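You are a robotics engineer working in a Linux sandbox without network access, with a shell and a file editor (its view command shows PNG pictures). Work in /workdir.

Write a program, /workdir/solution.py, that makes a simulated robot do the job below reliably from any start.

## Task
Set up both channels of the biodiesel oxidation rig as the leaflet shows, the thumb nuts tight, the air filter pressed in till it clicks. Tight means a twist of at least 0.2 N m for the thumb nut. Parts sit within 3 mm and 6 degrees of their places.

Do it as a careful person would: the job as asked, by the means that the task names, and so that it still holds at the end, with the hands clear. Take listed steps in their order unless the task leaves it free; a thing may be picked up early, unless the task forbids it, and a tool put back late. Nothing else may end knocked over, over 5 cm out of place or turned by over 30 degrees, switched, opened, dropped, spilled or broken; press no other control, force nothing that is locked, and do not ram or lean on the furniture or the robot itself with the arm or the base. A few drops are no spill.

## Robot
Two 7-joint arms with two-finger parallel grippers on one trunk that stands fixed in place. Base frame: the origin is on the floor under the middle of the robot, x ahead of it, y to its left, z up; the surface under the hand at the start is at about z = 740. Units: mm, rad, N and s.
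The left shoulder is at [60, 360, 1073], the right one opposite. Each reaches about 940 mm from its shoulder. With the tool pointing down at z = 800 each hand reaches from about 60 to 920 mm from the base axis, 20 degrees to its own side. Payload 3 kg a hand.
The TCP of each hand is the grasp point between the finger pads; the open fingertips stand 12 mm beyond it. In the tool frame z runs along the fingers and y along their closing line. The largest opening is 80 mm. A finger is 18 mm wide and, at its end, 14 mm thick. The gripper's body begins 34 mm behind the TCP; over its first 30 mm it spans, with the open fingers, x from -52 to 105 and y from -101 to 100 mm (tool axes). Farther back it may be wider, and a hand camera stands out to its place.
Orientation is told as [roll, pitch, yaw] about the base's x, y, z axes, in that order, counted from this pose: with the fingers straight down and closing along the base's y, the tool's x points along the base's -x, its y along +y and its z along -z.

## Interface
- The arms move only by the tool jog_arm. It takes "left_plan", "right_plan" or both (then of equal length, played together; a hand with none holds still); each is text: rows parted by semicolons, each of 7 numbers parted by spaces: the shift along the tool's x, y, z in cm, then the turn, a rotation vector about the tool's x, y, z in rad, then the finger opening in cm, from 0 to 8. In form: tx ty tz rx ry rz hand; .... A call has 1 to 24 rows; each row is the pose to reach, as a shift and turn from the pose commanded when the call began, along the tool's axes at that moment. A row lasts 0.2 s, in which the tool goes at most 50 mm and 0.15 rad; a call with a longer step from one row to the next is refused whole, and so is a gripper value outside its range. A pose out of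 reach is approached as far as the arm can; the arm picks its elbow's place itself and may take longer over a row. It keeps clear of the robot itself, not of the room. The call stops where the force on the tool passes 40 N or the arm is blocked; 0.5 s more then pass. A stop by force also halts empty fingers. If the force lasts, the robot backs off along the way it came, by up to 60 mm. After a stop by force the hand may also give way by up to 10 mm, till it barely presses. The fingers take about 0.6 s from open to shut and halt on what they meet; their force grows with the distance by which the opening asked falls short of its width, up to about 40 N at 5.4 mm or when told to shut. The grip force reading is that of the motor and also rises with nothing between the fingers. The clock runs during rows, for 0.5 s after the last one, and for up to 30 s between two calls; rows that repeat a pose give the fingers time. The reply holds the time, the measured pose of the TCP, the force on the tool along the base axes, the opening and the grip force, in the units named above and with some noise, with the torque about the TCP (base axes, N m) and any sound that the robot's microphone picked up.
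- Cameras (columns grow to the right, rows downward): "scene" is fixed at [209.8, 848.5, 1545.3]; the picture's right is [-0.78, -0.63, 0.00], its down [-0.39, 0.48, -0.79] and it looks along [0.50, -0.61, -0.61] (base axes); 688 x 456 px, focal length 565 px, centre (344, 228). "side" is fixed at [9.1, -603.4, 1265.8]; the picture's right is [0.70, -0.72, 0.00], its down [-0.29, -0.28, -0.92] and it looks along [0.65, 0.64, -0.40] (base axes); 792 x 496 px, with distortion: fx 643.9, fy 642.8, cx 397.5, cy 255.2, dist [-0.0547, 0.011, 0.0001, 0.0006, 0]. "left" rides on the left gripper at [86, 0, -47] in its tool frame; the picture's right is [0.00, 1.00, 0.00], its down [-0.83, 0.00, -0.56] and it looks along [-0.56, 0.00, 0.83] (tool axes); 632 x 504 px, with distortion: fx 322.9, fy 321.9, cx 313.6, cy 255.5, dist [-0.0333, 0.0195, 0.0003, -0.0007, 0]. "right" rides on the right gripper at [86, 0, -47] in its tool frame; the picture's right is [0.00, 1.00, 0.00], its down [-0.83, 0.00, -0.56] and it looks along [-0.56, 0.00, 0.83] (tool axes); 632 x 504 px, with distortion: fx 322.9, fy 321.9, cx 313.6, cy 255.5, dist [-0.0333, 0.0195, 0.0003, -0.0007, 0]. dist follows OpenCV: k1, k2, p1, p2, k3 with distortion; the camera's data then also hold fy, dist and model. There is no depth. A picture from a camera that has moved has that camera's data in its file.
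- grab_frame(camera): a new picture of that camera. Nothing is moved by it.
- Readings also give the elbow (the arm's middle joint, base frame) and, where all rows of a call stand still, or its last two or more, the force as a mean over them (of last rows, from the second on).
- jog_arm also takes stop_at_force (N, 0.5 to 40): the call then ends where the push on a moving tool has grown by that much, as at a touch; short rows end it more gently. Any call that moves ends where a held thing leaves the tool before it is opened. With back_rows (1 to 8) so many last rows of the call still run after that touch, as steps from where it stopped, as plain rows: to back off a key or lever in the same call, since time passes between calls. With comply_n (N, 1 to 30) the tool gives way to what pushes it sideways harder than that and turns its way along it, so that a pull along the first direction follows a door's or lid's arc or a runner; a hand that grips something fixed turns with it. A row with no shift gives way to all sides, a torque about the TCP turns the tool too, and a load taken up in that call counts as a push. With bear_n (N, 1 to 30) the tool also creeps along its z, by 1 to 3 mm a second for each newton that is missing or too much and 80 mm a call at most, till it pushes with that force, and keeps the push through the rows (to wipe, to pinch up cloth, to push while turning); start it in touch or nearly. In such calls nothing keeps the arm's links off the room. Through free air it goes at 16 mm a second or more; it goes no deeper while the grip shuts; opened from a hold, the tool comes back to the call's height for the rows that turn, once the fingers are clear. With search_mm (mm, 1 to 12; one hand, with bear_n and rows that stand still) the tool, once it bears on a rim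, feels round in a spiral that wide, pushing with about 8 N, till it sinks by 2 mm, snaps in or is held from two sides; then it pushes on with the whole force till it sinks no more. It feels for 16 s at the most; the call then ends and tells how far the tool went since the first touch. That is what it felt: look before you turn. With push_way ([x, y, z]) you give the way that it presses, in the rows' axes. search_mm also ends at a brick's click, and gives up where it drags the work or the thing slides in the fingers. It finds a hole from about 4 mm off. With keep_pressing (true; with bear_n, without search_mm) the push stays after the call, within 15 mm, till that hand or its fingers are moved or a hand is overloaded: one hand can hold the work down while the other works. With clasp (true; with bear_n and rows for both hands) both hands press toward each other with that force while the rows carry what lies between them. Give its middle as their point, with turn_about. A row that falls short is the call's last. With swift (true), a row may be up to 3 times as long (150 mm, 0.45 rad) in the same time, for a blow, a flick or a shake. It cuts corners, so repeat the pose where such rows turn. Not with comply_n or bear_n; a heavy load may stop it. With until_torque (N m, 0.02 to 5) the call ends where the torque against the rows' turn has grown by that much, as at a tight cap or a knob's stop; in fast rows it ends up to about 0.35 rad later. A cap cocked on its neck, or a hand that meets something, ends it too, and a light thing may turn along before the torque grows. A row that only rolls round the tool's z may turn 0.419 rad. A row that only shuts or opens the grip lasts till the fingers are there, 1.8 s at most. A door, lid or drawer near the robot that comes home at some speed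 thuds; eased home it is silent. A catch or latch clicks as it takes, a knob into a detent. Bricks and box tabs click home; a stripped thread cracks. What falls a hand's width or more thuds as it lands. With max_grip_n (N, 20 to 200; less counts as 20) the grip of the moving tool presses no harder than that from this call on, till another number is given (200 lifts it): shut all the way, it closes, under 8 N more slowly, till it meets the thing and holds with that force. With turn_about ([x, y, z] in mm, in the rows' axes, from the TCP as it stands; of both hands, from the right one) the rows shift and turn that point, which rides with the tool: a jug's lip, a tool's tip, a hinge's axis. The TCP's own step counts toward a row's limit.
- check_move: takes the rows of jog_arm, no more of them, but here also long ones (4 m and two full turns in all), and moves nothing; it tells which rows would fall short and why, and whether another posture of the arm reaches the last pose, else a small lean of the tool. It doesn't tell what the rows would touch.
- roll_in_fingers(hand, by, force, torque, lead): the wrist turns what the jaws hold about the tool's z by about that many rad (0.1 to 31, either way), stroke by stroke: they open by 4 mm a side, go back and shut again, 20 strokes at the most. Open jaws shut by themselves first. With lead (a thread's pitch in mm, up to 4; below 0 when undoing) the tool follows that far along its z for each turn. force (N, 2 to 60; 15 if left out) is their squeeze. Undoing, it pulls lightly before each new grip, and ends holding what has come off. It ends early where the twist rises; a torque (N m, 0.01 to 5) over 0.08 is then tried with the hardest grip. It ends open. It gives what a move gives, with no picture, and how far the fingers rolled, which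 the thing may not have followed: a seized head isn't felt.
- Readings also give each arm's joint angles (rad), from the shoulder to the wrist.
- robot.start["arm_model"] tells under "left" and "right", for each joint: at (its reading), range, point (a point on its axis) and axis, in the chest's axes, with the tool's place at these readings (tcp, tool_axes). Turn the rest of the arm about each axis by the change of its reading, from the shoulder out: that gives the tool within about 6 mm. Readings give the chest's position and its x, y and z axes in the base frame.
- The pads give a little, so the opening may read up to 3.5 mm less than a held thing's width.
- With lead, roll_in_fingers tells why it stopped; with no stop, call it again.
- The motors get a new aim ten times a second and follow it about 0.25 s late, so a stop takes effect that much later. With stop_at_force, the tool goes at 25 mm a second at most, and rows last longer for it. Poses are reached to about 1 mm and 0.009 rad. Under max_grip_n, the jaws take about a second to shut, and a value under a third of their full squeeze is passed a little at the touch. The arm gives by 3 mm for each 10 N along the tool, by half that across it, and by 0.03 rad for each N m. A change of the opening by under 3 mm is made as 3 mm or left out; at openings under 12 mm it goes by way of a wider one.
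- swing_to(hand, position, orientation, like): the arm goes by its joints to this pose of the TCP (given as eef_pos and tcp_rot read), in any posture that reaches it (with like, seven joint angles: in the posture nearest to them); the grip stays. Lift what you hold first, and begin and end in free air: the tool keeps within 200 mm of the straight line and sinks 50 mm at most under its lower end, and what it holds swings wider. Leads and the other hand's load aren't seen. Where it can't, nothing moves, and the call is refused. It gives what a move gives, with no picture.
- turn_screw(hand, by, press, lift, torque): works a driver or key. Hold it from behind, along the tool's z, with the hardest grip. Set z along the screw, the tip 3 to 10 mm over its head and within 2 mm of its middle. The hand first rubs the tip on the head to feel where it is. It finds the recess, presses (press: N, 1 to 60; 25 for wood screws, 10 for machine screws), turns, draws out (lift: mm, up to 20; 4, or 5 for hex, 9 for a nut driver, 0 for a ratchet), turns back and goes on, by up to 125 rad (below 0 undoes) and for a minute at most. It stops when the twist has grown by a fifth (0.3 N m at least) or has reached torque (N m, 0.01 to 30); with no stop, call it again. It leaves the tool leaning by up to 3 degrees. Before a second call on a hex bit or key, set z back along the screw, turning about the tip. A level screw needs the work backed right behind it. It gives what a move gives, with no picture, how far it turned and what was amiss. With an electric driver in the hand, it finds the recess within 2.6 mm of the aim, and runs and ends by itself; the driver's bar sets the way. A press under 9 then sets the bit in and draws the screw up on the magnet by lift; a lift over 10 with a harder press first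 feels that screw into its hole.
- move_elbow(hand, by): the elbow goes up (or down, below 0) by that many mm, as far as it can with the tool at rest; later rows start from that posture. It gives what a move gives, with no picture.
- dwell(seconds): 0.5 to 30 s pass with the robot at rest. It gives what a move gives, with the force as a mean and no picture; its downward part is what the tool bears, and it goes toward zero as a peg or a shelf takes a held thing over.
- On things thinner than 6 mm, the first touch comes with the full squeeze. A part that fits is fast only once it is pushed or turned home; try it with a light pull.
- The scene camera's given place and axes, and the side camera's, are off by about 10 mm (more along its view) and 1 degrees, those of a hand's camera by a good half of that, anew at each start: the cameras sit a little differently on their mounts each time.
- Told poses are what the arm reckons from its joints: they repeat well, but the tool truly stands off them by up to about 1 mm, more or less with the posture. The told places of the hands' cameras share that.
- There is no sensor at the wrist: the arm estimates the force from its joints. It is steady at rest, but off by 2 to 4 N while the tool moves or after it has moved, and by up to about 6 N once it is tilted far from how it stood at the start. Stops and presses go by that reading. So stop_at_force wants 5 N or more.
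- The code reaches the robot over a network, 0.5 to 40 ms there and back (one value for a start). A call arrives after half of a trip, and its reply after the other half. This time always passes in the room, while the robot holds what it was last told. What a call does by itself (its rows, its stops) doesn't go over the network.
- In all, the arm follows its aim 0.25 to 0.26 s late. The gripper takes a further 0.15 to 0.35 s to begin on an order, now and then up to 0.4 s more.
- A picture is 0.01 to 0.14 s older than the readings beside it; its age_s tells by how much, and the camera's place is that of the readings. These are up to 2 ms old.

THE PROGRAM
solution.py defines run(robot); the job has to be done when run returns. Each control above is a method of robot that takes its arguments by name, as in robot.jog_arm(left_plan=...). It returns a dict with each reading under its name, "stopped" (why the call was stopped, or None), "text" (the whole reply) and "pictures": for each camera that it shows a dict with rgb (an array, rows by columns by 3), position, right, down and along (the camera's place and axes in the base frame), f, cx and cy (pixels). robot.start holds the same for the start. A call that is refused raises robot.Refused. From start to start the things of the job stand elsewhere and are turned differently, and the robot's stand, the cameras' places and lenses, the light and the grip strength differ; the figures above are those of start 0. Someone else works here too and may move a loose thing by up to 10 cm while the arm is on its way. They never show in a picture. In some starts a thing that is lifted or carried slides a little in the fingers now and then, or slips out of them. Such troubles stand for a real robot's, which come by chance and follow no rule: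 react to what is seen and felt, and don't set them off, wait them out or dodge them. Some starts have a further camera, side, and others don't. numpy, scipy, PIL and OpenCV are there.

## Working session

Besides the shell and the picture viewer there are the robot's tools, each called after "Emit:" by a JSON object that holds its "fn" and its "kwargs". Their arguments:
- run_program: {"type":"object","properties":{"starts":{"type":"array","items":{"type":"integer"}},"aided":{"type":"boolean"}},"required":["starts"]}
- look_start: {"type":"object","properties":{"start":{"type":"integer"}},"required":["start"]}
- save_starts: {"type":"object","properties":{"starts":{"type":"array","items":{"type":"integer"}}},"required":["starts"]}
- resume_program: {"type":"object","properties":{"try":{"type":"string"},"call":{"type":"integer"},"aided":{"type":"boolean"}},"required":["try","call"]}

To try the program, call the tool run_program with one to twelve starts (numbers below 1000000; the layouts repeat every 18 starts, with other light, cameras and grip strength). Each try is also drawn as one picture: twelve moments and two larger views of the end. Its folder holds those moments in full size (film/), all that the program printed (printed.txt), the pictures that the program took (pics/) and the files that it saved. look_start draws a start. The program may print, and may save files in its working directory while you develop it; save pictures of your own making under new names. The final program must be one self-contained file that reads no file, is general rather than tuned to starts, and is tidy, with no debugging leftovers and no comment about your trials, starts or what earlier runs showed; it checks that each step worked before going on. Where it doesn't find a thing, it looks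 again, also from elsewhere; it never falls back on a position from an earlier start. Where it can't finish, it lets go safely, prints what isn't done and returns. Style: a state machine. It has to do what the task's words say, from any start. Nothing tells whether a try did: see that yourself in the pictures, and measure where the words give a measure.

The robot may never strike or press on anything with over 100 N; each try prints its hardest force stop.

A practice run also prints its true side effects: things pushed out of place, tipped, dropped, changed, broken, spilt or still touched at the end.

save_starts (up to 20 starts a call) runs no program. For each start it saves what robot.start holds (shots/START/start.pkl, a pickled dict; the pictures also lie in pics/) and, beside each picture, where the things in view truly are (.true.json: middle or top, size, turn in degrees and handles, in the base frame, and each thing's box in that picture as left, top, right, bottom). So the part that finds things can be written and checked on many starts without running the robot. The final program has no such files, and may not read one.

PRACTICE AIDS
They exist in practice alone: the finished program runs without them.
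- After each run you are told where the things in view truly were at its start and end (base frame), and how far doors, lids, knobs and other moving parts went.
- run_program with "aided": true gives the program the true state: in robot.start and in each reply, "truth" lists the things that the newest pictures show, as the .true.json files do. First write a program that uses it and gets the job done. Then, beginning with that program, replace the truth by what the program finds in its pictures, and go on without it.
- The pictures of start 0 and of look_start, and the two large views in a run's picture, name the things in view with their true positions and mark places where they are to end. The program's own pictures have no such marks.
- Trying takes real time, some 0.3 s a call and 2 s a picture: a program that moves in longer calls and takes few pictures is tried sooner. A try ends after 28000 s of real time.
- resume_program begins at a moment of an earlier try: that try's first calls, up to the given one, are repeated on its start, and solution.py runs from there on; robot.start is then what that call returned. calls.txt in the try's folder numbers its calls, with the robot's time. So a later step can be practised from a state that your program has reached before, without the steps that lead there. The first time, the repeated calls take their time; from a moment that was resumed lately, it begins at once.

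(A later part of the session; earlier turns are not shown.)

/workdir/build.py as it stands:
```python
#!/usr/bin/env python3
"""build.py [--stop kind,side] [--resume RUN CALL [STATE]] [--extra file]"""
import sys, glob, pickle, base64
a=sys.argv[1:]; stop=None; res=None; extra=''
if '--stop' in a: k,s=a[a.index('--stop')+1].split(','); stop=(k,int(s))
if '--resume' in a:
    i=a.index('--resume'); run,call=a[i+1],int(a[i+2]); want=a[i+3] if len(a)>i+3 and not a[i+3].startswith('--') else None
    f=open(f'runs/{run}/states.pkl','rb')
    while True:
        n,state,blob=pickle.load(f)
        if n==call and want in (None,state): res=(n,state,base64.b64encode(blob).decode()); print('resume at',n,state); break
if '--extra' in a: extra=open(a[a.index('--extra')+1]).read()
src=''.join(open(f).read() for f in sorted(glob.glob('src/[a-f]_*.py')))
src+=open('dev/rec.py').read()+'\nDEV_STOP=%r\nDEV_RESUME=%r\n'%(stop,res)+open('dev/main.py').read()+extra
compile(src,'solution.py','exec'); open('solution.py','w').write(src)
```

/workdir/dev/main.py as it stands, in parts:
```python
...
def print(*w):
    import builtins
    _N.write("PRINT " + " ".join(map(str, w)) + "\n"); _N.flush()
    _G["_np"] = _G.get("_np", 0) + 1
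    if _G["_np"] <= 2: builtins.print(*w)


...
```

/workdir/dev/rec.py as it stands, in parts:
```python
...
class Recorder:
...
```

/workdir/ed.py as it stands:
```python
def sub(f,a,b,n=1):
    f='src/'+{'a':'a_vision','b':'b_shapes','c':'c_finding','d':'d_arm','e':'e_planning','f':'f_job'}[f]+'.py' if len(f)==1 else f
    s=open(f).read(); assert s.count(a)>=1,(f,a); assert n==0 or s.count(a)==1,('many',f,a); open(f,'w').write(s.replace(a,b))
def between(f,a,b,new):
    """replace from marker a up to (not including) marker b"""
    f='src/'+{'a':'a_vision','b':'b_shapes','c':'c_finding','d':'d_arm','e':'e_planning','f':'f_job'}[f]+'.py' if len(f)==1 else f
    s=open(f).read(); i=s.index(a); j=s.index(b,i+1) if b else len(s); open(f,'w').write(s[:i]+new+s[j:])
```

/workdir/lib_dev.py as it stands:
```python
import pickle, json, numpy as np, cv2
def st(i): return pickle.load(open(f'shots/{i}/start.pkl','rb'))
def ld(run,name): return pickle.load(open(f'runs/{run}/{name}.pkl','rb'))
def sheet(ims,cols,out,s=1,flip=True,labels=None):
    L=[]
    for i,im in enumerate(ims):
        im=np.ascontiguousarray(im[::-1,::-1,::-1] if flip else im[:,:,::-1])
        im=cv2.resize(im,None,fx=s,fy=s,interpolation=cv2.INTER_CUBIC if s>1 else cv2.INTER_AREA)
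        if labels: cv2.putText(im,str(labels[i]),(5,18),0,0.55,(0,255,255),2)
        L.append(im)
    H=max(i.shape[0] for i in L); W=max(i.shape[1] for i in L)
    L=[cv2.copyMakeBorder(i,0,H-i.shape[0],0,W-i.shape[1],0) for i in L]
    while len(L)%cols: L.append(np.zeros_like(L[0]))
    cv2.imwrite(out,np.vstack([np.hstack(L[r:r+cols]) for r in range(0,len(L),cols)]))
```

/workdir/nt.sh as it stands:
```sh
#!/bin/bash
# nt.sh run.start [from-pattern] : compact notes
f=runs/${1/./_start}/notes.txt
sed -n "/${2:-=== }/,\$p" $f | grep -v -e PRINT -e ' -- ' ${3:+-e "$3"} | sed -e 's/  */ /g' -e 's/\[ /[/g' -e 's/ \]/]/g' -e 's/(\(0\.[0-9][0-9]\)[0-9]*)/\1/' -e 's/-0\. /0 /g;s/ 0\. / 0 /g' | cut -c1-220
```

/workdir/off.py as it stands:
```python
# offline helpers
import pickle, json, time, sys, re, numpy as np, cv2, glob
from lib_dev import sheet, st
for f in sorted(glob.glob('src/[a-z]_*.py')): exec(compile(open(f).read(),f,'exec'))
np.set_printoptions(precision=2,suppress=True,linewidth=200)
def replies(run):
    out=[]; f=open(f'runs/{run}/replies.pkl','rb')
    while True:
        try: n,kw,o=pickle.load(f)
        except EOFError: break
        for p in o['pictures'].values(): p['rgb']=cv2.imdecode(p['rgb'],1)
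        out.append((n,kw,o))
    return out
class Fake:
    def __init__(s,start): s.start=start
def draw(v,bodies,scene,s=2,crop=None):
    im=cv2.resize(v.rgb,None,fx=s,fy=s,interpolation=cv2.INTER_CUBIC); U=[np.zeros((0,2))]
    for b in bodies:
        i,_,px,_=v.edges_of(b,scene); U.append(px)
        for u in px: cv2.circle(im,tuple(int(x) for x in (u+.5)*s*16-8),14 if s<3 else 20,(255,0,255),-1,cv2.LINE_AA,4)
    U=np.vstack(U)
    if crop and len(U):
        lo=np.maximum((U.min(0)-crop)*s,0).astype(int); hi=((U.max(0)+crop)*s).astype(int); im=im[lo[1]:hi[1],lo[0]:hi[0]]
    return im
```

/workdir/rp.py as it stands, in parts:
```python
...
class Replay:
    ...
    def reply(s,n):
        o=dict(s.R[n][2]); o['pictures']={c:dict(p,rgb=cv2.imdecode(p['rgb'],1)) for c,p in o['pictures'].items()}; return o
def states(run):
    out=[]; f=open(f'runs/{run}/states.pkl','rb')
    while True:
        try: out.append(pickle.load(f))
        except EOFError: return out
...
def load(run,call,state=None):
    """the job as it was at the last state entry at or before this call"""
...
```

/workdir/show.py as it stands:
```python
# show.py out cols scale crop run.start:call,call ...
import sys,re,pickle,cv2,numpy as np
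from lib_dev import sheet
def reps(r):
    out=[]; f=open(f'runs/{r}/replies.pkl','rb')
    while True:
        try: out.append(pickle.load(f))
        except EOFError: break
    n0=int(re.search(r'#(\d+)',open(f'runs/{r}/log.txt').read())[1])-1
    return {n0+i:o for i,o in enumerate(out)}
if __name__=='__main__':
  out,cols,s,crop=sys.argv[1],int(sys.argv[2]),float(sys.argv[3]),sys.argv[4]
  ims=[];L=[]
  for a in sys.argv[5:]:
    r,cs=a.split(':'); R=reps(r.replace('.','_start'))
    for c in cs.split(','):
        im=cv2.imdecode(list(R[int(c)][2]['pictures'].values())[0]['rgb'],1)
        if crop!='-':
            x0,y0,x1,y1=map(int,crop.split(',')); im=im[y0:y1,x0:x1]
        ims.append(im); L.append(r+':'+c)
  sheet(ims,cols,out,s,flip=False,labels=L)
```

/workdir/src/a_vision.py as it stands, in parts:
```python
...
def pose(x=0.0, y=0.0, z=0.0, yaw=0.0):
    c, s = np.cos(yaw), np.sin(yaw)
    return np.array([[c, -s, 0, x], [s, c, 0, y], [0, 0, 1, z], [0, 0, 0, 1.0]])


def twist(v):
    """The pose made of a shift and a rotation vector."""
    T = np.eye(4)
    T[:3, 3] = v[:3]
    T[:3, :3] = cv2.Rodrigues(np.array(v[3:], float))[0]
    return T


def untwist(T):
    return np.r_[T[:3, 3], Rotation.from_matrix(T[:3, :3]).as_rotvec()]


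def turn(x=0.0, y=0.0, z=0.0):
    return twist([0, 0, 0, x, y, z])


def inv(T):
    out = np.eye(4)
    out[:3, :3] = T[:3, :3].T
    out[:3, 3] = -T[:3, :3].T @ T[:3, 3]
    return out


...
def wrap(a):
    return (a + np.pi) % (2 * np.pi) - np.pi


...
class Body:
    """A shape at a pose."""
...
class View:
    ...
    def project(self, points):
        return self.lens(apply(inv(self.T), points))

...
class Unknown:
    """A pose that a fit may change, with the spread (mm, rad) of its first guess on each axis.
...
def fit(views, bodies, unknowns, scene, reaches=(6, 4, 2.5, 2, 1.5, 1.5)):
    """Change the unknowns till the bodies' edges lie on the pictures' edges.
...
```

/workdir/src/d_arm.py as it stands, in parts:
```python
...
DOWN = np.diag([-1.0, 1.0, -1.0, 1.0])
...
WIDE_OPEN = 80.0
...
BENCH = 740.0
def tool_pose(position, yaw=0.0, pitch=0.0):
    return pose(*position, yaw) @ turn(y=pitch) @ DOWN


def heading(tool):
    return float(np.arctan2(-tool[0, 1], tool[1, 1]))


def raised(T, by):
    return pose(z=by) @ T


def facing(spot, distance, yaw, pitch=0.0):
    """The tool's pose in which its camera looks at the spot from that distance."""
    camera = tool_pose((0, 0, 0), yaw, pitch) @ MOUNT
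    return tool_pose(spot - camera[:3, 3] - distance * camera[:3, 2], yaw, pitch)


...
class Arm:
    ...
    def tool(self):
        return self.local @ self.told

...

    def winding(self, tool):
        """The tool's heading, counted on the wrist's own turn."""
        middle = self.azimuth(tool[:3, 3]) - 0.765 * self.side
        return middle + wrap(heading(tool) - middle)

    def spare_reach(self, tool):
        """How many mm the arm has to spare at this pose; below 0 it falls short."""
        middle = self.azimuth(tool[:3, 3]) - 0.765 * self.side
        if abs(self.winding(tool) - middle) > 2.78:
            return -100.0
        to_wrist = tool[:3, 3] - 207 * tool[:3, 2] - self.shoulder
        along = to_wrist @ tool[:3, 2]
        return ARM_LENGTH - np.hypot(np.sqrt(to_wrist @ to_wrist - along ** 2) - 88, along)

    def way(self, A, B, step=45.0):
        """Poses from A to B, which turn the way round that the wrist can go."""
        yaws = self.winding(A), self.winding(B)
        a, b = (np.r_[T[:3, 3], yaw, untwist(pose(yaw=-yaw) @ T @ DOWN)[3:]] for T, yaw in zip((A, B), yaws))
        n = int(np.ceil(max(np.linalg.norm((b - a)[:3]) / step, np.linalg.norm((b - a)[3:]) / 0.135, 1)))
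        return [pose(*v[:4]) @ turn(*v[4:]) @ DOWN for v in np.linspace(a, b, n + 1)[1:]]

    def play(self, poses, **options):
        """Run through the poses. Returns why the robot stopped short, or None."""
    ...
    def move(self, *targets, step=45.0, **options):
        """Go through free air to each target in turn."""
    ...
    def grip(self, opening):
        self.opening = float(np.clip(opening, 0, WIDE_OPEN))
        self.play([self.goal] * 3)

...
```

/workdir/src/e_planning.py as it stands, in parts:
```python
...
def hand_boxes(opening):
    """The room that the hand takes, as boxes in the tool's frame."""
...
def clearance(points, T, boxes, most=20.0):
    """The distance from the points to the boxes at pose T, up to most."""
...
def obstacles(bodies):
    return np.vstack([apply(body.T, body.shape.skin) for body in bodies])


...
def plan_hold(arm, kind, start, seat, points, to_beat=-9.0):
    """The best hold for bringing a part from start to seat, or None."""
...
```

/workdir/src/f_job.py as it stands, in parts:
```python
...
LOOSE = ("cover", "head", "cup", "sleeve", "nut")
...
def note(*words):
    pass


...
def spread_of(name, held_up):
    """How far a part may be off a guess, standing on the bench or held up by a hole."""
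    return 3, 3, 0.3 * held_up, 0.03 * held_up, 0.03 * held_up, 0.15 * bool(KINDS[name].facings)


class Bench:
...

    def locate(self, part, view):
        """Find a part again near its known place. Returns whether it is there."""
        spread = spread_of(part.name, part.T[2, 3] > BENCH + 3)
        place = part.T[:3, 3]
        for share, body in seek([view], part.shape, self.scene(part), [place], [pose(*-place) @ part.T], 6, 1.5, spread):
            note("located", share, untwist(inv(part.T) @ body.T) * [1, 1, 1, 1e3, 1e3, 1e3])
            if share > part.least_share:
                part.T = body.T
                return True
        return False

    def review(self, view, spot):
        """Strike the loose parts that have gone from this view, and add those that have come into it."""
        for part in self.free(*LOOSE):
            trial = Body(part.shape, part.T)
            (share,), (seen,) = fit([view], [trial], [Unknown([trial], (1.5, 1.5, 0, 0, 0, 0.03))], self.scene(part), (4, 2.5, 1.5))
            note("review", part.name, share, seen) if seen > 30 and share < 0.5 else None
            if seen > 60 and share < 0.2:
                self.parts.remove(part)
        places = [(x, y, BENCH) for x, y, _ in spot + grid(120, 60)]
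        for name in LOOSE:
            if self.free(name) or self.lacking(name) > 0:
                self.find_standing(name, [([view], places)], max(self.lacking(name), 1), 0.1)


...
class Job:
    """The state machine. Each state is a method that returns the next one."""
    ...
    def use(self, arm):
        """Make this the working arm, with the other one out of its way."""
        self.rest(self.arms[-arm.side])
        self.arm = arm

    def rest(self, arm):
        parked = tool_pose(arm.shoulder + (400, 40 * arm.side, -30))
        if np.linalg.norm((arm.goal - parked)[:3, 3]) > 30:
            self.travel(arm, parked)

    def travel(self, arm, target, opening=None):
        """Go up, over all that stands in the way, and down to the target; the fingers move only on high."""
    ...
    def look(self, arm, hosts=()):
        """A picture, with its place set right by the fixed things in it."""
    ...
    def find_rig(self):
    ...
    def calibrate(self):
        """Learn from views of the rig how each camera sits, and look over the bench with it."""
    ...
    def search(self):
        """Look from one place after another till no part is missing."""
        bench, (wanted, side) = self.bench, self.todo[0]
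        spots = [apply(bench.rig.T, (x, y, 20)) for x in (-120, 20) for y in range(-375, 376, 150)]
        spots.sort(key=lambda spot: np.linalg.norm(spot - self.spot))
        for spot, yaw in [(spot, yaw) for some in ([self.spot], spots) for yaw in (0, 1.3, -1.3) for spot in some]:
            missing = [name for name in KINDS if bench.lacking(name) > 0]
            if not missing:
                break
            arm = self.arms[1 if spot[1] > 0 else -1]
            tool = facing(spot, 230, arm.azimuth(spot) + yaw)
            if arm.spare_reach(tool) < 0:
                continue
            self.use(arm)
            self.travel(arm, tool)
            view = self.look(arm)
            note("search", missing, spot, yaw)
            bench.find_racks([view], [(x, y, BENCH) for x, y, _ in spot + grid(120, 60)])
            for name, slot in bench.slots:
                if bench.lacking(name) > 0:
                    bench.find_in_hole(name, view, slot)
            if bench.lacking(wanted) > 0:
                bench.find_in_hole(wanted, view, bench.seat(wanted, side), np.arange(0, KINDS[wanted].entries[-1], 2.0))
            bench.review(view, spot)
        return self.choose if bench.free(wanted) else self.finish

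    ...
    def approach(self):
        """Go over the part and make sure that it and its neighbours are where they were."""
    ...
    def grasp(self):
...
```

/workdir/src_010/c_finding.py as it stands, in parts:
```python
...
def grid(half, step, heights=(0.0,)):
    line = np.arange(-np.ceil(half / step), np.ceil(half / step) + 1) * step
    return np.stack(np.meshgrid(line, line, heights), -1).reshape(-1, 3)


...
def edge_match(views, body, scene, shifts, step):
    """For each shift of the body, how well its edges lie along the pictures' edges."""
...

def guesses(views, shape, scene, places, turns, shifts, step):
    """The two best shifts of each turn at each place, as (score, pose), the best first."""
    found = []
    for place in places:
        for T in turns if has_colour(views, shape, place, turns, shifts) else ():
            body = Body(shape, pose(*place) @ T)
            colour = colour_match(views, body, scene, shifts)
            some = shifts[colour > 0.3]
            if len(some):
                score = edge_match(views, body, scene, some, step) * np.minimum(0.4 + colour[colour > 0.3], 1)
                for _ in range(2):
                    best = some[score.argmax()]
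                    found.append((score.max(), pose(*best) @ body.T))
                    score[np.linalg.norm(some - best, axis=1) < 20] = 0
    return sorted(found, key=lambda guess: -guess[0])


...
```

View /workdir/runs/013_start0/film.png

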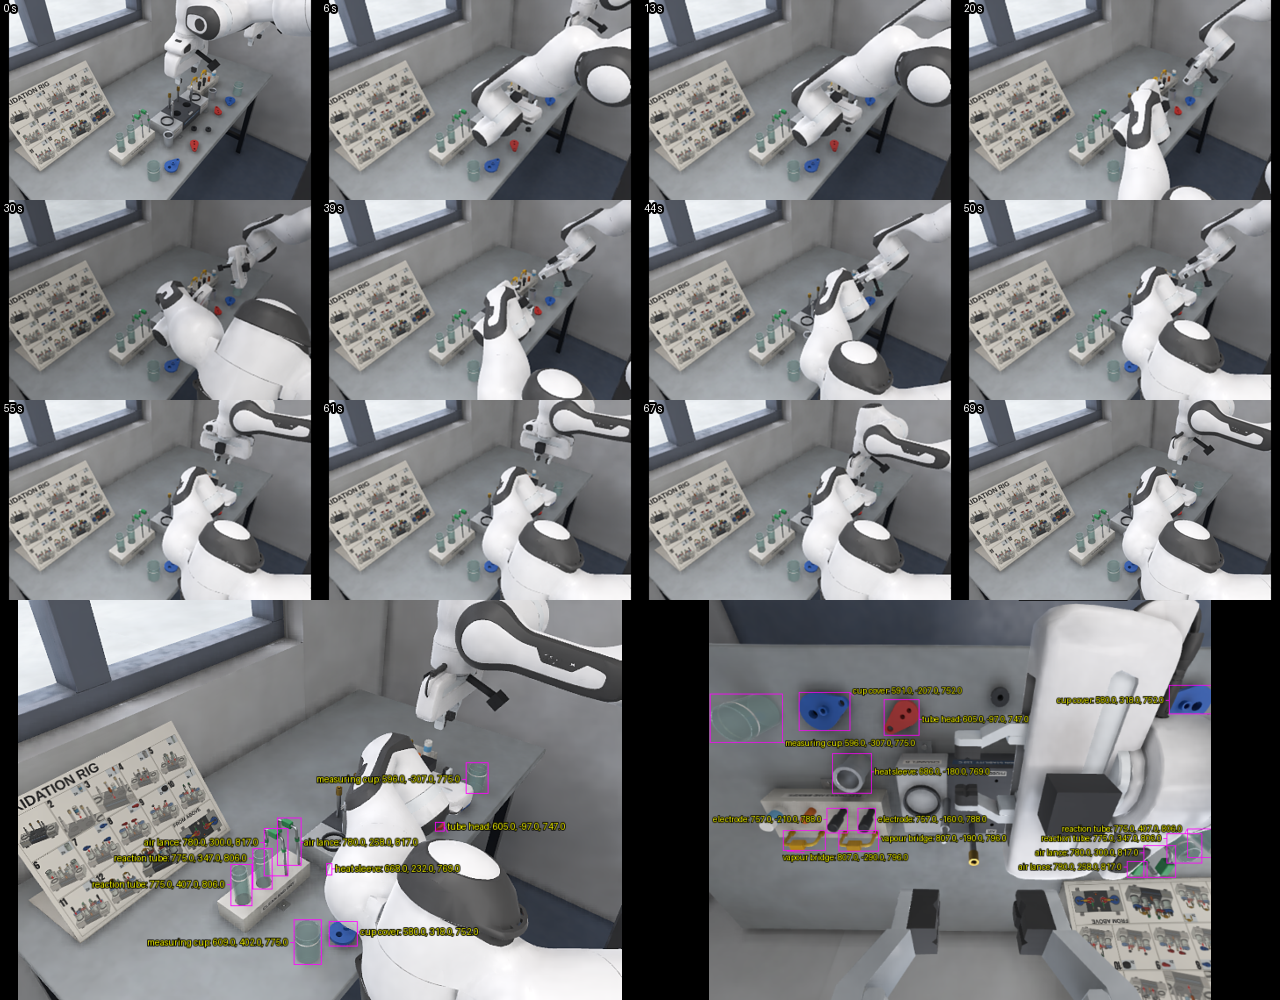

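```bash
cd /workdir && cp -r src src_012
python3 - <<'E'
from ed import *
sub('d','''    return float(np.arctan2(-tool[0, 1], tool[1, 1]))
''','''    """The tool's turn about the vertical, once its tilt is taken out."""
    return float(np.arctan2(-tool[0, 1] - tool[1, 0], tool[1, 1] - tool[0, 0]))
''')
sub('d','''        a, b = (np.r_[T[:3, 3], yaw, untwist(pose(yaw=-yaw) @ T @ DOWN)[3:]] for T, yaw in zip((A, B), yaws))''',
'''        a, b = (np.r_[untwist(T @ DOWN @ pose(yaw=-yaw)), yaw] for T, yaw in zip((A, B), yaws))''')
sub('d','''        return [pose(*v[:4]) @ turn(*v[4:]) @ DOWN for v in np.linspace(a, b, n + 1)[1:]]''',
'''        return [twist(v[:6]) @ pose(yaw=v[6]) @ DOWN for v in np.linspace(a, b, n + 1)[1:]]''')
sub('d','''    def winding(self, tool):
        """The tool's heading, counted on the wrist's own turn."""
        middle = self.azimuth(tool[:3, 3]) - 0.765 * self.side
        return middle + wrap(heading(tool) - middle)
''','''    def easy_heading(self, tool):
        """The heading that puts the wrist in the middle of its turn, for this place and tilt."""
        azimuth = self.azimuth(tool[:3, 3])
        sideways = tool[:2, 2] @ (np.sin(azimuth), -np.cos(azimuth))
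        return azimuth - 0.765 * self.side + 1.8 * sideways ** 3

    def winding(self, tool):
        """The tool's heading, counted on the wrist's own turn."""
        middle = self.easy_heading(tool)
        return middle + wrap(heading(tool) - middle)
''')
sub('d','''        middle = self.azimuth(tool[:3, 3]) - 0.765 * self.side
        if abs(self.winding(tool) - middle) > 2.78:''','''        if abs(self.winding(tool) - self.easy_heading(tool)) > 2.78:''')
# colour is not asked for at a known place
sub('c','def guesses(views, shape, scene, places, turns, shifts, step):','def guesses(views, shape, scene, places, turns, shifts, step):')
E
python3 - <<'E'
import rp
from rp import *
job=load('012.11',40); 
for s,a in job.arms.items():
    for back in (120,0):
        T=tool_pose((580,s*back,970),-s*np.pi/2,-np.pi/2); print(s,back,heading(T),a.easy_heading(T),'q7',s*(a.winding(T)-a.easy_heading(T))-0.785, a.spare_reach(T), heading(T@turn(z=-s*1.57)))
E
./nt.sh 012.11 | head -30 | tail -12
```

```text
1 120 -1.5707963267948966 0.15127827736741928 q7 -2.507074604162316 275.6895065057192 -0.0007963267948964958
1 0 -1.5707963267948966 -0.3689005310711033 q7 -1.9868957957237932 251.26910125357034 -0.0007963267948964958
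-1 120 1.5707963267948966 -0.14855253543276126 q7 -2.5043488622276584 275.6448448003082 0.0007963267948964958
-1 0 1.5707963267948966 0.3713012492692188 q7 -1.9844950775256773 251.07287571445187 0.0007963267948964958
 38 look [-0.16 0.11 0.08 -0.25 -0.53 0.16] [1. 0 0.84] [1. 0 116.]
 38 search ['filter'] [757.86 -321.11 799.64] 0
 38 in hole filter 0.93 [-0.26 -0.13 0.01 0 0 -0.]
=== [('filter', 0)] call 38 t=54
 38 plan right False 0.65 [758.08 -321.08 831.89] 0.04 [776.42 49.12 852.88] -2.31 0.16
 40 look [-0.15 0.06 0.15 -0.05 -0.52 0.09] [0. 0 0.86] [0. 0 101.]
 40 SETBACK 4 search
 42 look [-0.18 -0.02 0.1 0.05 -0.62 0.04] [1. 0 0.85] [1. 0 116.]
 42 search ['filter'] [757.98 -321.09 799.64] 0
 42 in hole filter 0.87 [-0.4 -0.16 0.02 0 0.01 -0.]
=== [('filter', 0)] call 42 t=58
 42 plan right False 0.65 [758.26 -321.05 831.89] 0.04 [776.42 49.12 852.88] -2.31 0.16
```

```bash
cd /workdir && python3 - <<'E'
from ed import *
sub('d','''        azimuth = self.azimuth(tool[:3, 3])
        sideways''','''        azimuth = self.azimuth(wrist_of(tool))
        sideways''')
sub('d','1.8 * sideways','1.15 * sideways')
sub('d','to_wrist = tool[:3, 3] - 207 * tool[:3, 2] - self.shoulder','to_wrist = wrist_of(tool) - self.shoulder')
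sub('d','def raised(T, by):','''def wrist_of(tool):
    return tool[:3, 3] - 207 * tool[:3, 2]


def raised(T, by):''')
between('f','    def locate(self, part, view):','    def review(','''    def locate(self, part, view):
        """Find a part again near its known place. Returns whether it is there."""
        shifts, scene = grid(6, 1.5), self.scene(part)
        body = Body(part.shape, pose(*shifts[edge_match([view], part, scene, shifts, 1.5).argmax()]) @ part.T)
        spread = spread_of(part.name, part.T[2, 3] > BENCH + 3)
        (share,), (seen,) = fit([view], [body], [Unknown([body], spread)], scene, (3, 2.5, 2, 2, 1.5))
        note("located", share, seen, untwist(inv(part.T) @ body.T) * [1, 1, 1, 1e3, 1e3, 1e3])
        if share > part.least_share and seen > 25:
            part.T = body.T
        return part.T is body.T

''')
sub('f','''            if arm.spare_reach(tool) < 0:
                continue
''','''            while clearance(obstacles(bench.scene()), tool, hand_boxes(WIDE_OPEN)) < 20:
                tool = raised(tool, 10)
            if arm.spare_reach(tool) < 0:
                continue
''')
E
cat > dev/drops.py <<'E'

def run(robot):
    global _N, _R
    _R = Recorder(robot); _N = open("notes.txt", "w")
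    job = Job(_R); rng = np.random.default_rng(int(abs(robot.start["left_eef_pos"][0]) * 10))
    try:
        job.find_rig(); job.calibrate(); bench = job.bench
        order = ["lance", "bridge", "electrode", "probe", "filter", "tube", "nut", "head", "cover", "sleeve", "cup"]
        for name in order + ["head", "cover", "sleeve", "cup"]:
          try:
            free = bench.free(name)
            if not free: continue
            part = job.part = free[rng.integers(len(free))]
            arm = job.arms[1 if part.T[1, 3] > 0 else -1]
            job.todo = [(name, arm.side)]
            job.hold = plan_hold(arm, part.kind, part.T, part.T, obstacles(bench.scene(part)))
            if not job.hold: continue
            job.hold.aside = True; job.use(arm); job.setbacks = 0
            if job.approach() != job.grasp:
                note("SKIP", name); continue
            if job.grasp() != job.move_aside:
                note("SKIP2", name); continue
            start = arm.goal; spot = part.middle.copy(); arm.load = None
            if name == "lance":
                other = job.arms[-1]
                arm.move(raised(start, 60), step=35); note("STATE", "tip", job); job.look(arm)
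                for x, y, z in ((650, 220, 1000), (620, 130, 940)):
                    arm.move(raised(start, 120), tool_pose((x, y, z)), step=35); note("STATE", "tip", job); job.look(arm)
                other.move(facing(np.array([595, 130, 880.0]), 230, 1.4, -0.5)); note("STATE", "side", job); other.look(); other.move(raised(other.goal, 60)); job.rest(other)
                arm.move(raised(start, 120), raised(start, 45), step=35)
            base = {"lance": 45, "tube": 30, "electrode": 30, "probe": 30}.get(name, 10)
            h = base + rng.uniform(5, 45)
            tilt = turn(*rng.normal(0, 0.25 if name in LOOSE else 0.05, 2))
            arm.move(raised(start, h), step=35)
            if name in LOOSE:
                arm.move(raised(start, h + 25) @ tilt); start = start @ tilt; h += 25
            arm.opening = job.hold.width + 12
            arm.play([raised(start, h + 20 * k) for k in range(1, 8)])
            job.held = None; bench.parts.remove(part); spot[2] = BENCH + 20
            note("DROP", name, h, spot, arm.heard[-60:])
            for yaw in (0, 1.3, -1.3):
                tool = facing(spot, 250, arm.azimuth(spot) + yaw)
                while clearance(obstacles(bench.scene()), tool, hand_boxes(WIDE_OPEN)) < 20:
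                    tool = raised(tool, 10)
                if arm.spare_reach(tool) < 0: continue
                job.travel(arm, tool); job.spot = spot
                note("STATE", "dropped", job); job.look(arm)
          except (Blocked, Slipped):
            note("TROUBLE", name, job.arm.reply["stopped"]); job.held = job.arm.load = None; job.arm.grip(job.hold.width + 12); job.arm.move(raised(job.arm.goal, 60))
    except Exception:
        _N.write(traceback.format_exc())
    _N.flush()
E
python3 build.py --extra dev/drops.py
```

```text
(no output)
```

Emit:
{"fn": "run_program", "kwargs": {"starts": [0,3,8,9], "aided": true}}

```text
start 0: the program ran to its end; ended at 318 s after 206 calls; force stops 0; side effects: ox cup0 on the floor; picture: runs/014_start0/film.png
truly, at the start (base frame, mm): heat sleeve middle [668.0, 232.0, 769.0], turned -104.0 degrees; reaction tube middle [775.0, 407.0, 806.0], turned -90.0 degrees; measuring cup middle [609.0, 402.0, 775.0], turned -86.0 degrees; cup cover middle [580.0, 318.0, 752.0], turned -95.0 degrees; tube head middle [568.0, 178.0, 747.0], turned 124.0 degrees; air lance middle [780.0, 300.0, 817.0], turned 0.0 degrees; electrode middle [757.0, -160.0, 788.0], turned -90.0 degrees; vapour bridge middle [807.0, -190.0, 796.0], turned -90.0 degrees; heat sleeve middle [686.0, -180.0, 769.0], turned -109.0 degrees; reaction tube middle [775.0, 347.0, 806.0], turned -90.0 degrees; measuring cup middle [596.0, -307.0, 775.0], turned -93.0 degrees; cup cover middle [591.0, -207.0, 752.0], turned 109.0 degrees; tube head middle [605.0, -97.0, 747.0], turned -49.0 degrees; air lance middle [780.0, 258.0, 817.0], turned 0.0 degrees; electrode middle [757.0, -210.0, 788.0], turned -90.0 degrees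; vapour bridge middle [807.0, -290.0, 796.0], turned -90.0 degrees
truly, at the end (base frame, mm): heat sleeve middle [648.0, 299.0, 762.0], turned 38.0 degrees; reaction tube middle [661.0, 414.0, 756.0], turned 150.0 degrees; measuring cup middle [476.0, 432.0, 25.0], turned -78.0 degrees; cup cover middle [569.0, 326.0, 752.0], turned -122.0 degrees; tube head middle [568.0, 178.0, 747.0], turned 124.0 degrees; air lance middle [780.0, 300.0, 817.0], turned 0.0 degrees; electrode middle [757.0, -160.0, 788.0], turned -92.0 degrees; vapour bridge middle [807.0, -190.0, 796.0], turned -90.0 degrees; heat sleeve middle [645.0, -210.0, 762.0], turned -34.0 degrees; reaction tube middle [775.0, 347.0, 806.0], turned -90.0 degrees; measuring cup middle [600.0, -304.0, 775.0], turned -96.0 degrees; cup cover middle [584.0, -208.0, 752.0], turned 105.0 degrees; tube head middle [605.0, -97.0, 747.0], turned -49.0 degrees; air lance middle [995.0, 265.0, 809.0], turned -178.0 degrees; electrode middle [757.0, -210.0, 788.0], turned -90.0 degrees; vapour bridge middle [812.0, -285.0, 805.0], turned -79.0 degrees

start 3: the program ran to its end; ended at 275 s after 184 calls; force stops 1, the hardest at 40 N; side effects: none; picture: runs/014_start3/film.png
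truly, at the start (base frame, mm): heat sleeve middle [680.0, 238.0, 769.0], turned -102.0 degrees; reaction tube middle [775.0, 407.0, 806.0], turned -90.0 degrees; measuring cup middle [643.0, 427.0, 775.0], turned -82.0 degrees; cup cover middle [585.0, 276.0, 752.0], turned -104.0 degrees; tube head middle [558.0, 165.0, 747.0], turned 98.0 degrees; air lance middle [780.0, 300.0, 817.0], turned 0.0 degrees; electrode middle [757.0, -160.0, 788.0], turned -90.0 degrees; vapour bridge middle [807.0, -190.0, 796.0], turned -90.0 degrees; heat sleeve middle [679.0, -149.0, 769.0], turned -83.0 degrees; reaction tube middle [775.0, 347.0, 806.0], turned -90.0 degrees; measuring cup middle [649.0, -310.0, 775.0], turned -93.0 degrees; cup cover middle [598.0, -186.0, 752.0], turned 85.0 degrees; tube head middle [606.0, -71.0, 747.0], turned -83.0 degrees; air lance middle [780.0, 258.0, 817.0], turned 0.0 degrees; electrode middle [757.0, -210.0, 788.0], turned -90.0 degrees; vapour bridge middle [807.0, -290.0, 796.0], turned -90.0 degrees
truly, at the end (base frame, mm): heat sleeve middle [680.0, 238.0, 769.0], turned -102.0 degrees; reaction tube middle [674.0, 393.0, 756.0], turned -53.0 degrees; measuring cup middle [643.0, 427.0, 775.0], turned -82.0 degrees; cup cover middle [611.0, 325.0, 752.0], turned -70.0 degrees; tube head middle [558.0, 165.0, 747.0], turned 98.0 degrees; air lance middle [650.0, 159.0, 791.0], turned -70.0 degrees; electrode middle [757.0, -160.0, 788.0], turned -90.0 degrees; vapour bridge middle [807.0, -190.0, 796.0], turned -90.0 degrees; heat sleeve middle [528.0, -75.0, 769.0], turned -149.0 degrees; reaction tube middle [775.0, 347.0, 806.0], turned -90.0 degrees; measuring cup middle [549.0, -255.0, 765.0], turned -119.0 degrees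; cup cover middle [598.0, -186.0, 752.0], turned 85.0 degrees; tube head middle [619.0, -53.0, 747.0], turned -96.0 degrees; air lance middle [780.0, 258.0, 817.0], turned 0.0 degrees; electrode middle [695.0, -179.0, 748.0], turned 155.0 degrees; vapour bridge middle [807.0, -290.0, 796.0], turned -90.0 degrees

start 8: the program ran to its end; ended at 269 s after 183 calls; force stops 1, the hardest at 40 N; side effects: none; picture: runs/014_start8/film.png
truly, at the start (base frame, mm): heat sleeve middle [662.0, 283.0, 769.0], turned -84.0 degrees; reaction tube middle [775.0, 407.0, 806.0], turned -90.0 degrees; measuring cup middle [573.0, 399.0, 775.0], turned -94.0 degrees; cup cover middle [573.0, 296.0, 752.0], turned -97.0 degrees; tube head middle [591.0, 185.0, 747.0], turned 107.0 degrees; air lance middle [780.0, 300.0, 817.0], turned 0.0 degrees; electrode middle [757.0, -160.0, 788.0], turned -90.0 degrees; vapour bridge middle [807.0, -190.0, 796.0], turned -90.0 degrees; heat sleeve middle [667.0, -194.0, 769.0], turned -105.0 degrees; reaction tube middle [775.0, 347.0, 806.0], turned -90.0 degrees; measuring cup middle [663.0, -295.0, 775.0], turned -63.0 degrees; cup cover middle [584.0, -197.0, 752.0], turned 106.0 degrees; tube head middle [554.0, -49.0, 747.0], turned -91.0 degrees; air lance middle [780.0, 258.0, 817.0], turned 0.0 degrees; electrode middle [757.0, -210.0, 788.0], turned -90.0 degrees; vapour bridge middle [807.0, -290.0, 796.0], turned -90.0 degrees
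truly, at the end (base frame, mm): heat sleeve middle [662.0, 283.0, 769.0], turned -84.0 degrees; reaction tube middle [775.0, 407.0, 806.0], turned -94.0 degrees; measuring cup middle [631.0, 379.0, 775.0], turned -93.0 degrees; cup cover middle [573.0, 296.0, 752.0], turned -97.0 degrees; tube head middle [591.0, 185.0, 747.0], turned 107.0 degrees; air lance middle [758.0, 236.0, 796.0], turned -21.0 degrees; electrode middle [757.0, -160.0, 788.0], turned -90.0 degrees; vapour bridge middle [803.0, -187.0, 806.0], turned -112.0 degrees; heat sleeve middle [672.0, -172.0, 762.0], turned 105.0 degrees; reaction tube middle [775.0, 347.0, 806.0], turned -90.0 degrees; measuring cup middle [610.0, -273.0, 765.0], turned 85.0 degrees; cup cover middle [584.0, -197.0, 752.0], turned 106.0 degrees; tube head middle [551.0, -94.0, 747.0], turned -88.0 degrees; air lance middle [780.0, 259.0, 817.0], turned 1.0 degrees; electrode middle [757.0, -210.0, 788.0], turned -90.0 degrees; vapour bridge middle [807.0, -290.0, 796.0], turned -90.0 degrees

start 9: the program ran to its end; ended at 320 s after 214 calls; force stops 0; side effects: ox nut1 on the floor; picture: runs/014_start9/film.png
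truly, at the start (base frame, mm): heat sleeve middle [665.0, 265.0, 769.0], turned -107.0 degrees; reaction tube middle [775.0, 407.0, 806.0], turned -90.0 degrees; measuring cup middle [639.0, 414.0, 775.0], turned -73.0 degrees; cup cover middle [574.0, 309.0, 752.0], turned -84.0 degrees; tube head middle [589.0, 204.0, 747.0], turned 88.0 degrees; air lance middle [780.0, 300.0, 817.0], turned 0.0 degrees; electrode middle [757.0, -160.0, 788.0], turned -90.0 degrees; vapour bridge middle [807.0, -190.0, 796.0], turned -90.0 degrees; heat sleeve middle [681.0, -177.0, 769.0], turned -94.0 degrees; reaction tube middle [775.0, 347.0, 806.0], turned -90.0 degrees; measuring cup middle [675.0, -298.0, 775.0], turned -93.0 degrees; cup cover middle [589.0, -236.0, 752.0], turned 127.0 degrees; tube head middle [571.0, -122.0, 747.0], turned -109.0 degrees; air lance middle [780.0, 258.0, 817.0], turned 0.0 degrees; electrode middle [757.0, -210.0, 788.0], turned -90.0 degrees; vapour bridge middle [807.0, -290.0, 796.0], turned -90.0 degrees
truly, at the end (base frame, mm): heat sleeve middle [665.0, 265.0, 769.0], turned -107.0 degrees; reaction tube middle [775.0, 407.0, 806.0], turned -90.0 degrees; measuring cup middle [697.0, 336.0, 765.0], turned -149.0 degrees; cup cover middle [630.0, 315.0, 752.0], turned -74.0 degrees; tube head middle [589.0, 204.0, 747.0], turned 88.0 degrees; air lance middle [940.0, 287.0, 809.0], turned 175.0 degrees; electrode middle [757.0, -161.0, 788.0], turned -91.0 degrees; vapour bridge middle [807.0, -190.0, 796.0], turned -90.0 degrees; heat sleeve middle [694.0, -178.0, 769.0], turned -108.0 degrees; reaction tube middle [775.0, 347.0, 806.0], turned -90.0 degrees; measuring cup middle [674.0, -298.0, 775.0], turned -93.0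 degrees; cup cover middle [589.0, -236.0, 752.0], turned 127.0 degrees; tube head middle [608.0, -84.0, 747.0], turned -159.0 degrees; air lance middle [780.0, 258.0, 817.0], turned 0.0 degrees; electrode middle [757.0, -210.0, 788.0], turned -90.0 degrees; vapour bridge middle [807.0, -291.0, 796.0], turned -90.0 degrees
```

```bash
cd /workdir && grep -h -e DROP -e SKIP -e TROUBLE -e Error runs/014_start*/notes.txt | cut -c1-110 | awk '{printf "%s %s %s %s | ", $1,$2,$3,$4} /lance/{print ""}' | cut -c1-700; cat > o12.py <<'E'
import sys,re
from show import reps
from lib_dev import sheet
import cv2
ims=[];L=[]
for s in (0,3,8,9):
    R=reps(f'014_start{s}')
    for l in open(f'runs/014_start{s}/notes.txt'):
        m=re.match(r'\s*(\d+) DROP (\w+) (\d+)',l)
        if m and m[2] in sys.argv[1:]:
            n=int(m[1])
            while R[n][0]!='grab_frame': n+=1
            ims.append(cv2.imdecode(list(R[n][2]['pictures'].values())[0]['rgb'],1)[40:400,90:540]); L.append(f'{s}:{n} {m[2]} h{m[3]}')
sheet(ims,6,'v/a.png',0.62,labels=L)
E
python3 o12.py lance bridge electrode probe filter tube
```

```text
46 DROP lance 75.17 | 
61 DROP bridge 30.83 | 75 DROP electrode 49.14 | 89 DROP probe 65.91 | 103 DROP filter 24.33 | 118 DROP tube 51.43 | 133 DROP nut 41.78 | 149 DROP sleeve 75.61 | 165 DROP cup 72.50 | 174 SKIP cover  | 184 DROP sleeve 76.61 | 200 DROP cup 41.14 | 42 TROUBLE lance None | 
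54 DROP bridge 49.41 | 68 DROP electrode 56.73 | 82 DROP probe 64.59 | 96 DROP filter 40.51 | 111 DROP tube 58.03 | 126 DROP cover 68.94 | 142 DROP sleeve 61.65 | 151 SKIP cup  | 160 DROP cover 73.59 | 168 SKIP sleeve  | 178 DROP cup 61.79 | 42 TROUBLE lance None | 
54 DROP bridge 38.88 | 68 DROP electrode 39.23 | 82 DROP probe 67.95 | 96 DROP filter 35.99 | 111 DROP tube 71.41 | 127 DROP head 77.88 | 142 DROP sleeve 77.58 | 157 DROP cup 63.50 | 165 SKIP cover  | 174 DROP sleeve 52.54 | 183 SKIP cup  | 46 DROP lance 70.64 | 
61 DROP bridge 25.21 | 75 DROP electrode 63.11 | 89 DROP probe 69.07 | 103 DROP filter 47.74 | 118 DROP tube 41.82 | 134 DROP nut 46.73 | 150 DROP cover 40.95 | 158 SKIP sleeve  | 167 DROP cup 44.42 | 183 DROP head 54.11 | 196 SKIP2 cover  | 206 DROP sleeve 49.60 | 214 SKIP cup  | 
```

View /workdir/v/a.png

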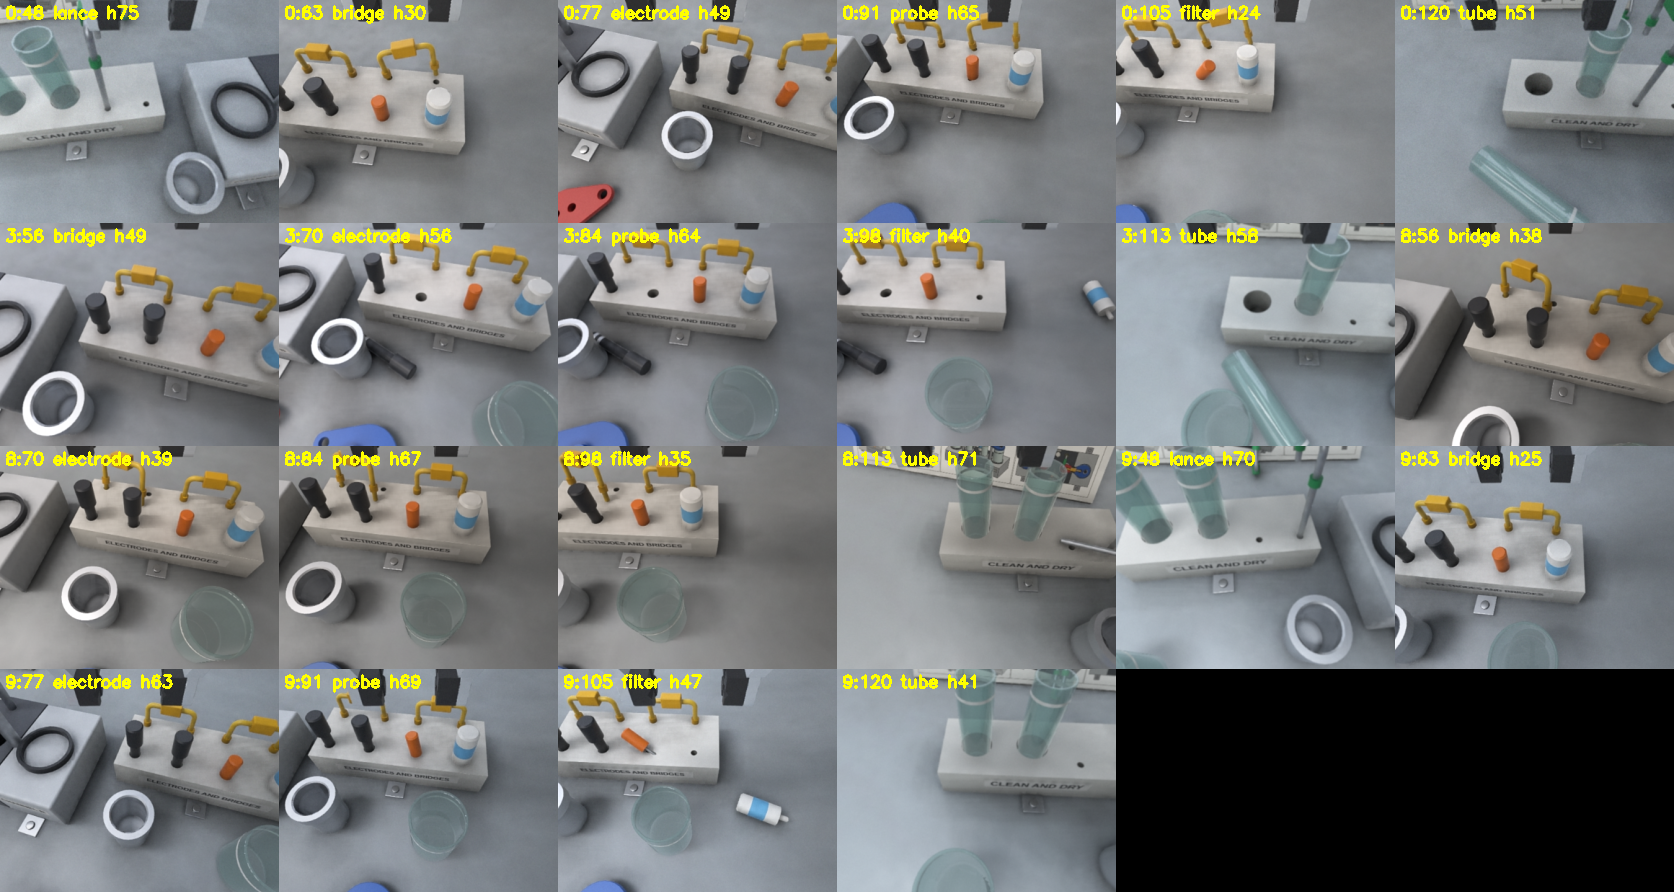

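```bash
cd /workdir && python3 o12.py nut head cover sleeve cup && cp v/a.png v/b.png && cat > o13.py <<'E'
import rp,sys
from rp import *
ims=[];L=[]
for run in ('014.0','014.9','014.3','014.8'):
    S=states(run.replace('.','_start'))
    for n,name,_ in S:
        if name not in('tip','side'): continue
        job=load(run,n,name)
        if name=='side':
            try: v=job.look(job.arms[-1]) if 0 else job.arms[-1].look()
            except Exception as e: print(e); continue
            p=job.part; p.T=job.arms[1].tool@job.held; T0=p.T
            sh=grid(6,1,np.arange(-6,7)); p.T=pose(*sh[edge_match([v],p,[p],sh,1).argmax()])@p.T
            print('side',fit([v],[p],[Unknown([p],(3,3,3,.01,.1,.01),pose(25,0,120))],[p],(8,6,4,3,2,1.5)), untwist(inv(T0)@p.T)*[1,1,1,1e3,1e3,1e3], untwist(job.held@DOWN)[3:]*1e3)
            cv2.imwrite('v/c.png',draw(v,[p],[p],3,20)[...,::-1]); continue
        v=job.look(job.arm); p=job.part
        c=v.project(p.T[:3,3]); s=6
        x0,y0=int(c[0]-18),int(c[1]-22)
        im=draw(v,[p],job.bench.scene(),s)[y0*s:(y0+44)*s,x0*s:(x0+36)*s]
        ims.append(im);L.append('%s:%d'%(run[1:],n))
sheet(ims,6,'v/a.png',1,labels=L)
E
python3 o13.py
```

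```text
side (array([0.78]), array([205.])) [-1.69 -0.86 -0.22  0.67 22.6  -0.24] [ 0.37  0.75 -6.14]
side (array([0.77]), array([205.])) [-2.29 -1.46 -0.33  0.6  21.58  0.78] [-3.67 -5.06 -1.98]
side (array([0.82]), array([204.])) [-0.72  2.19 -1.43  1.91 20.62 -0.25] [10.36  3.   24.02]
side (array([0.78]), array([205.])) [-2.23  0.17 -1.22  0.94 18.75  0.42] [ 3.87 -4.    4.16]
```

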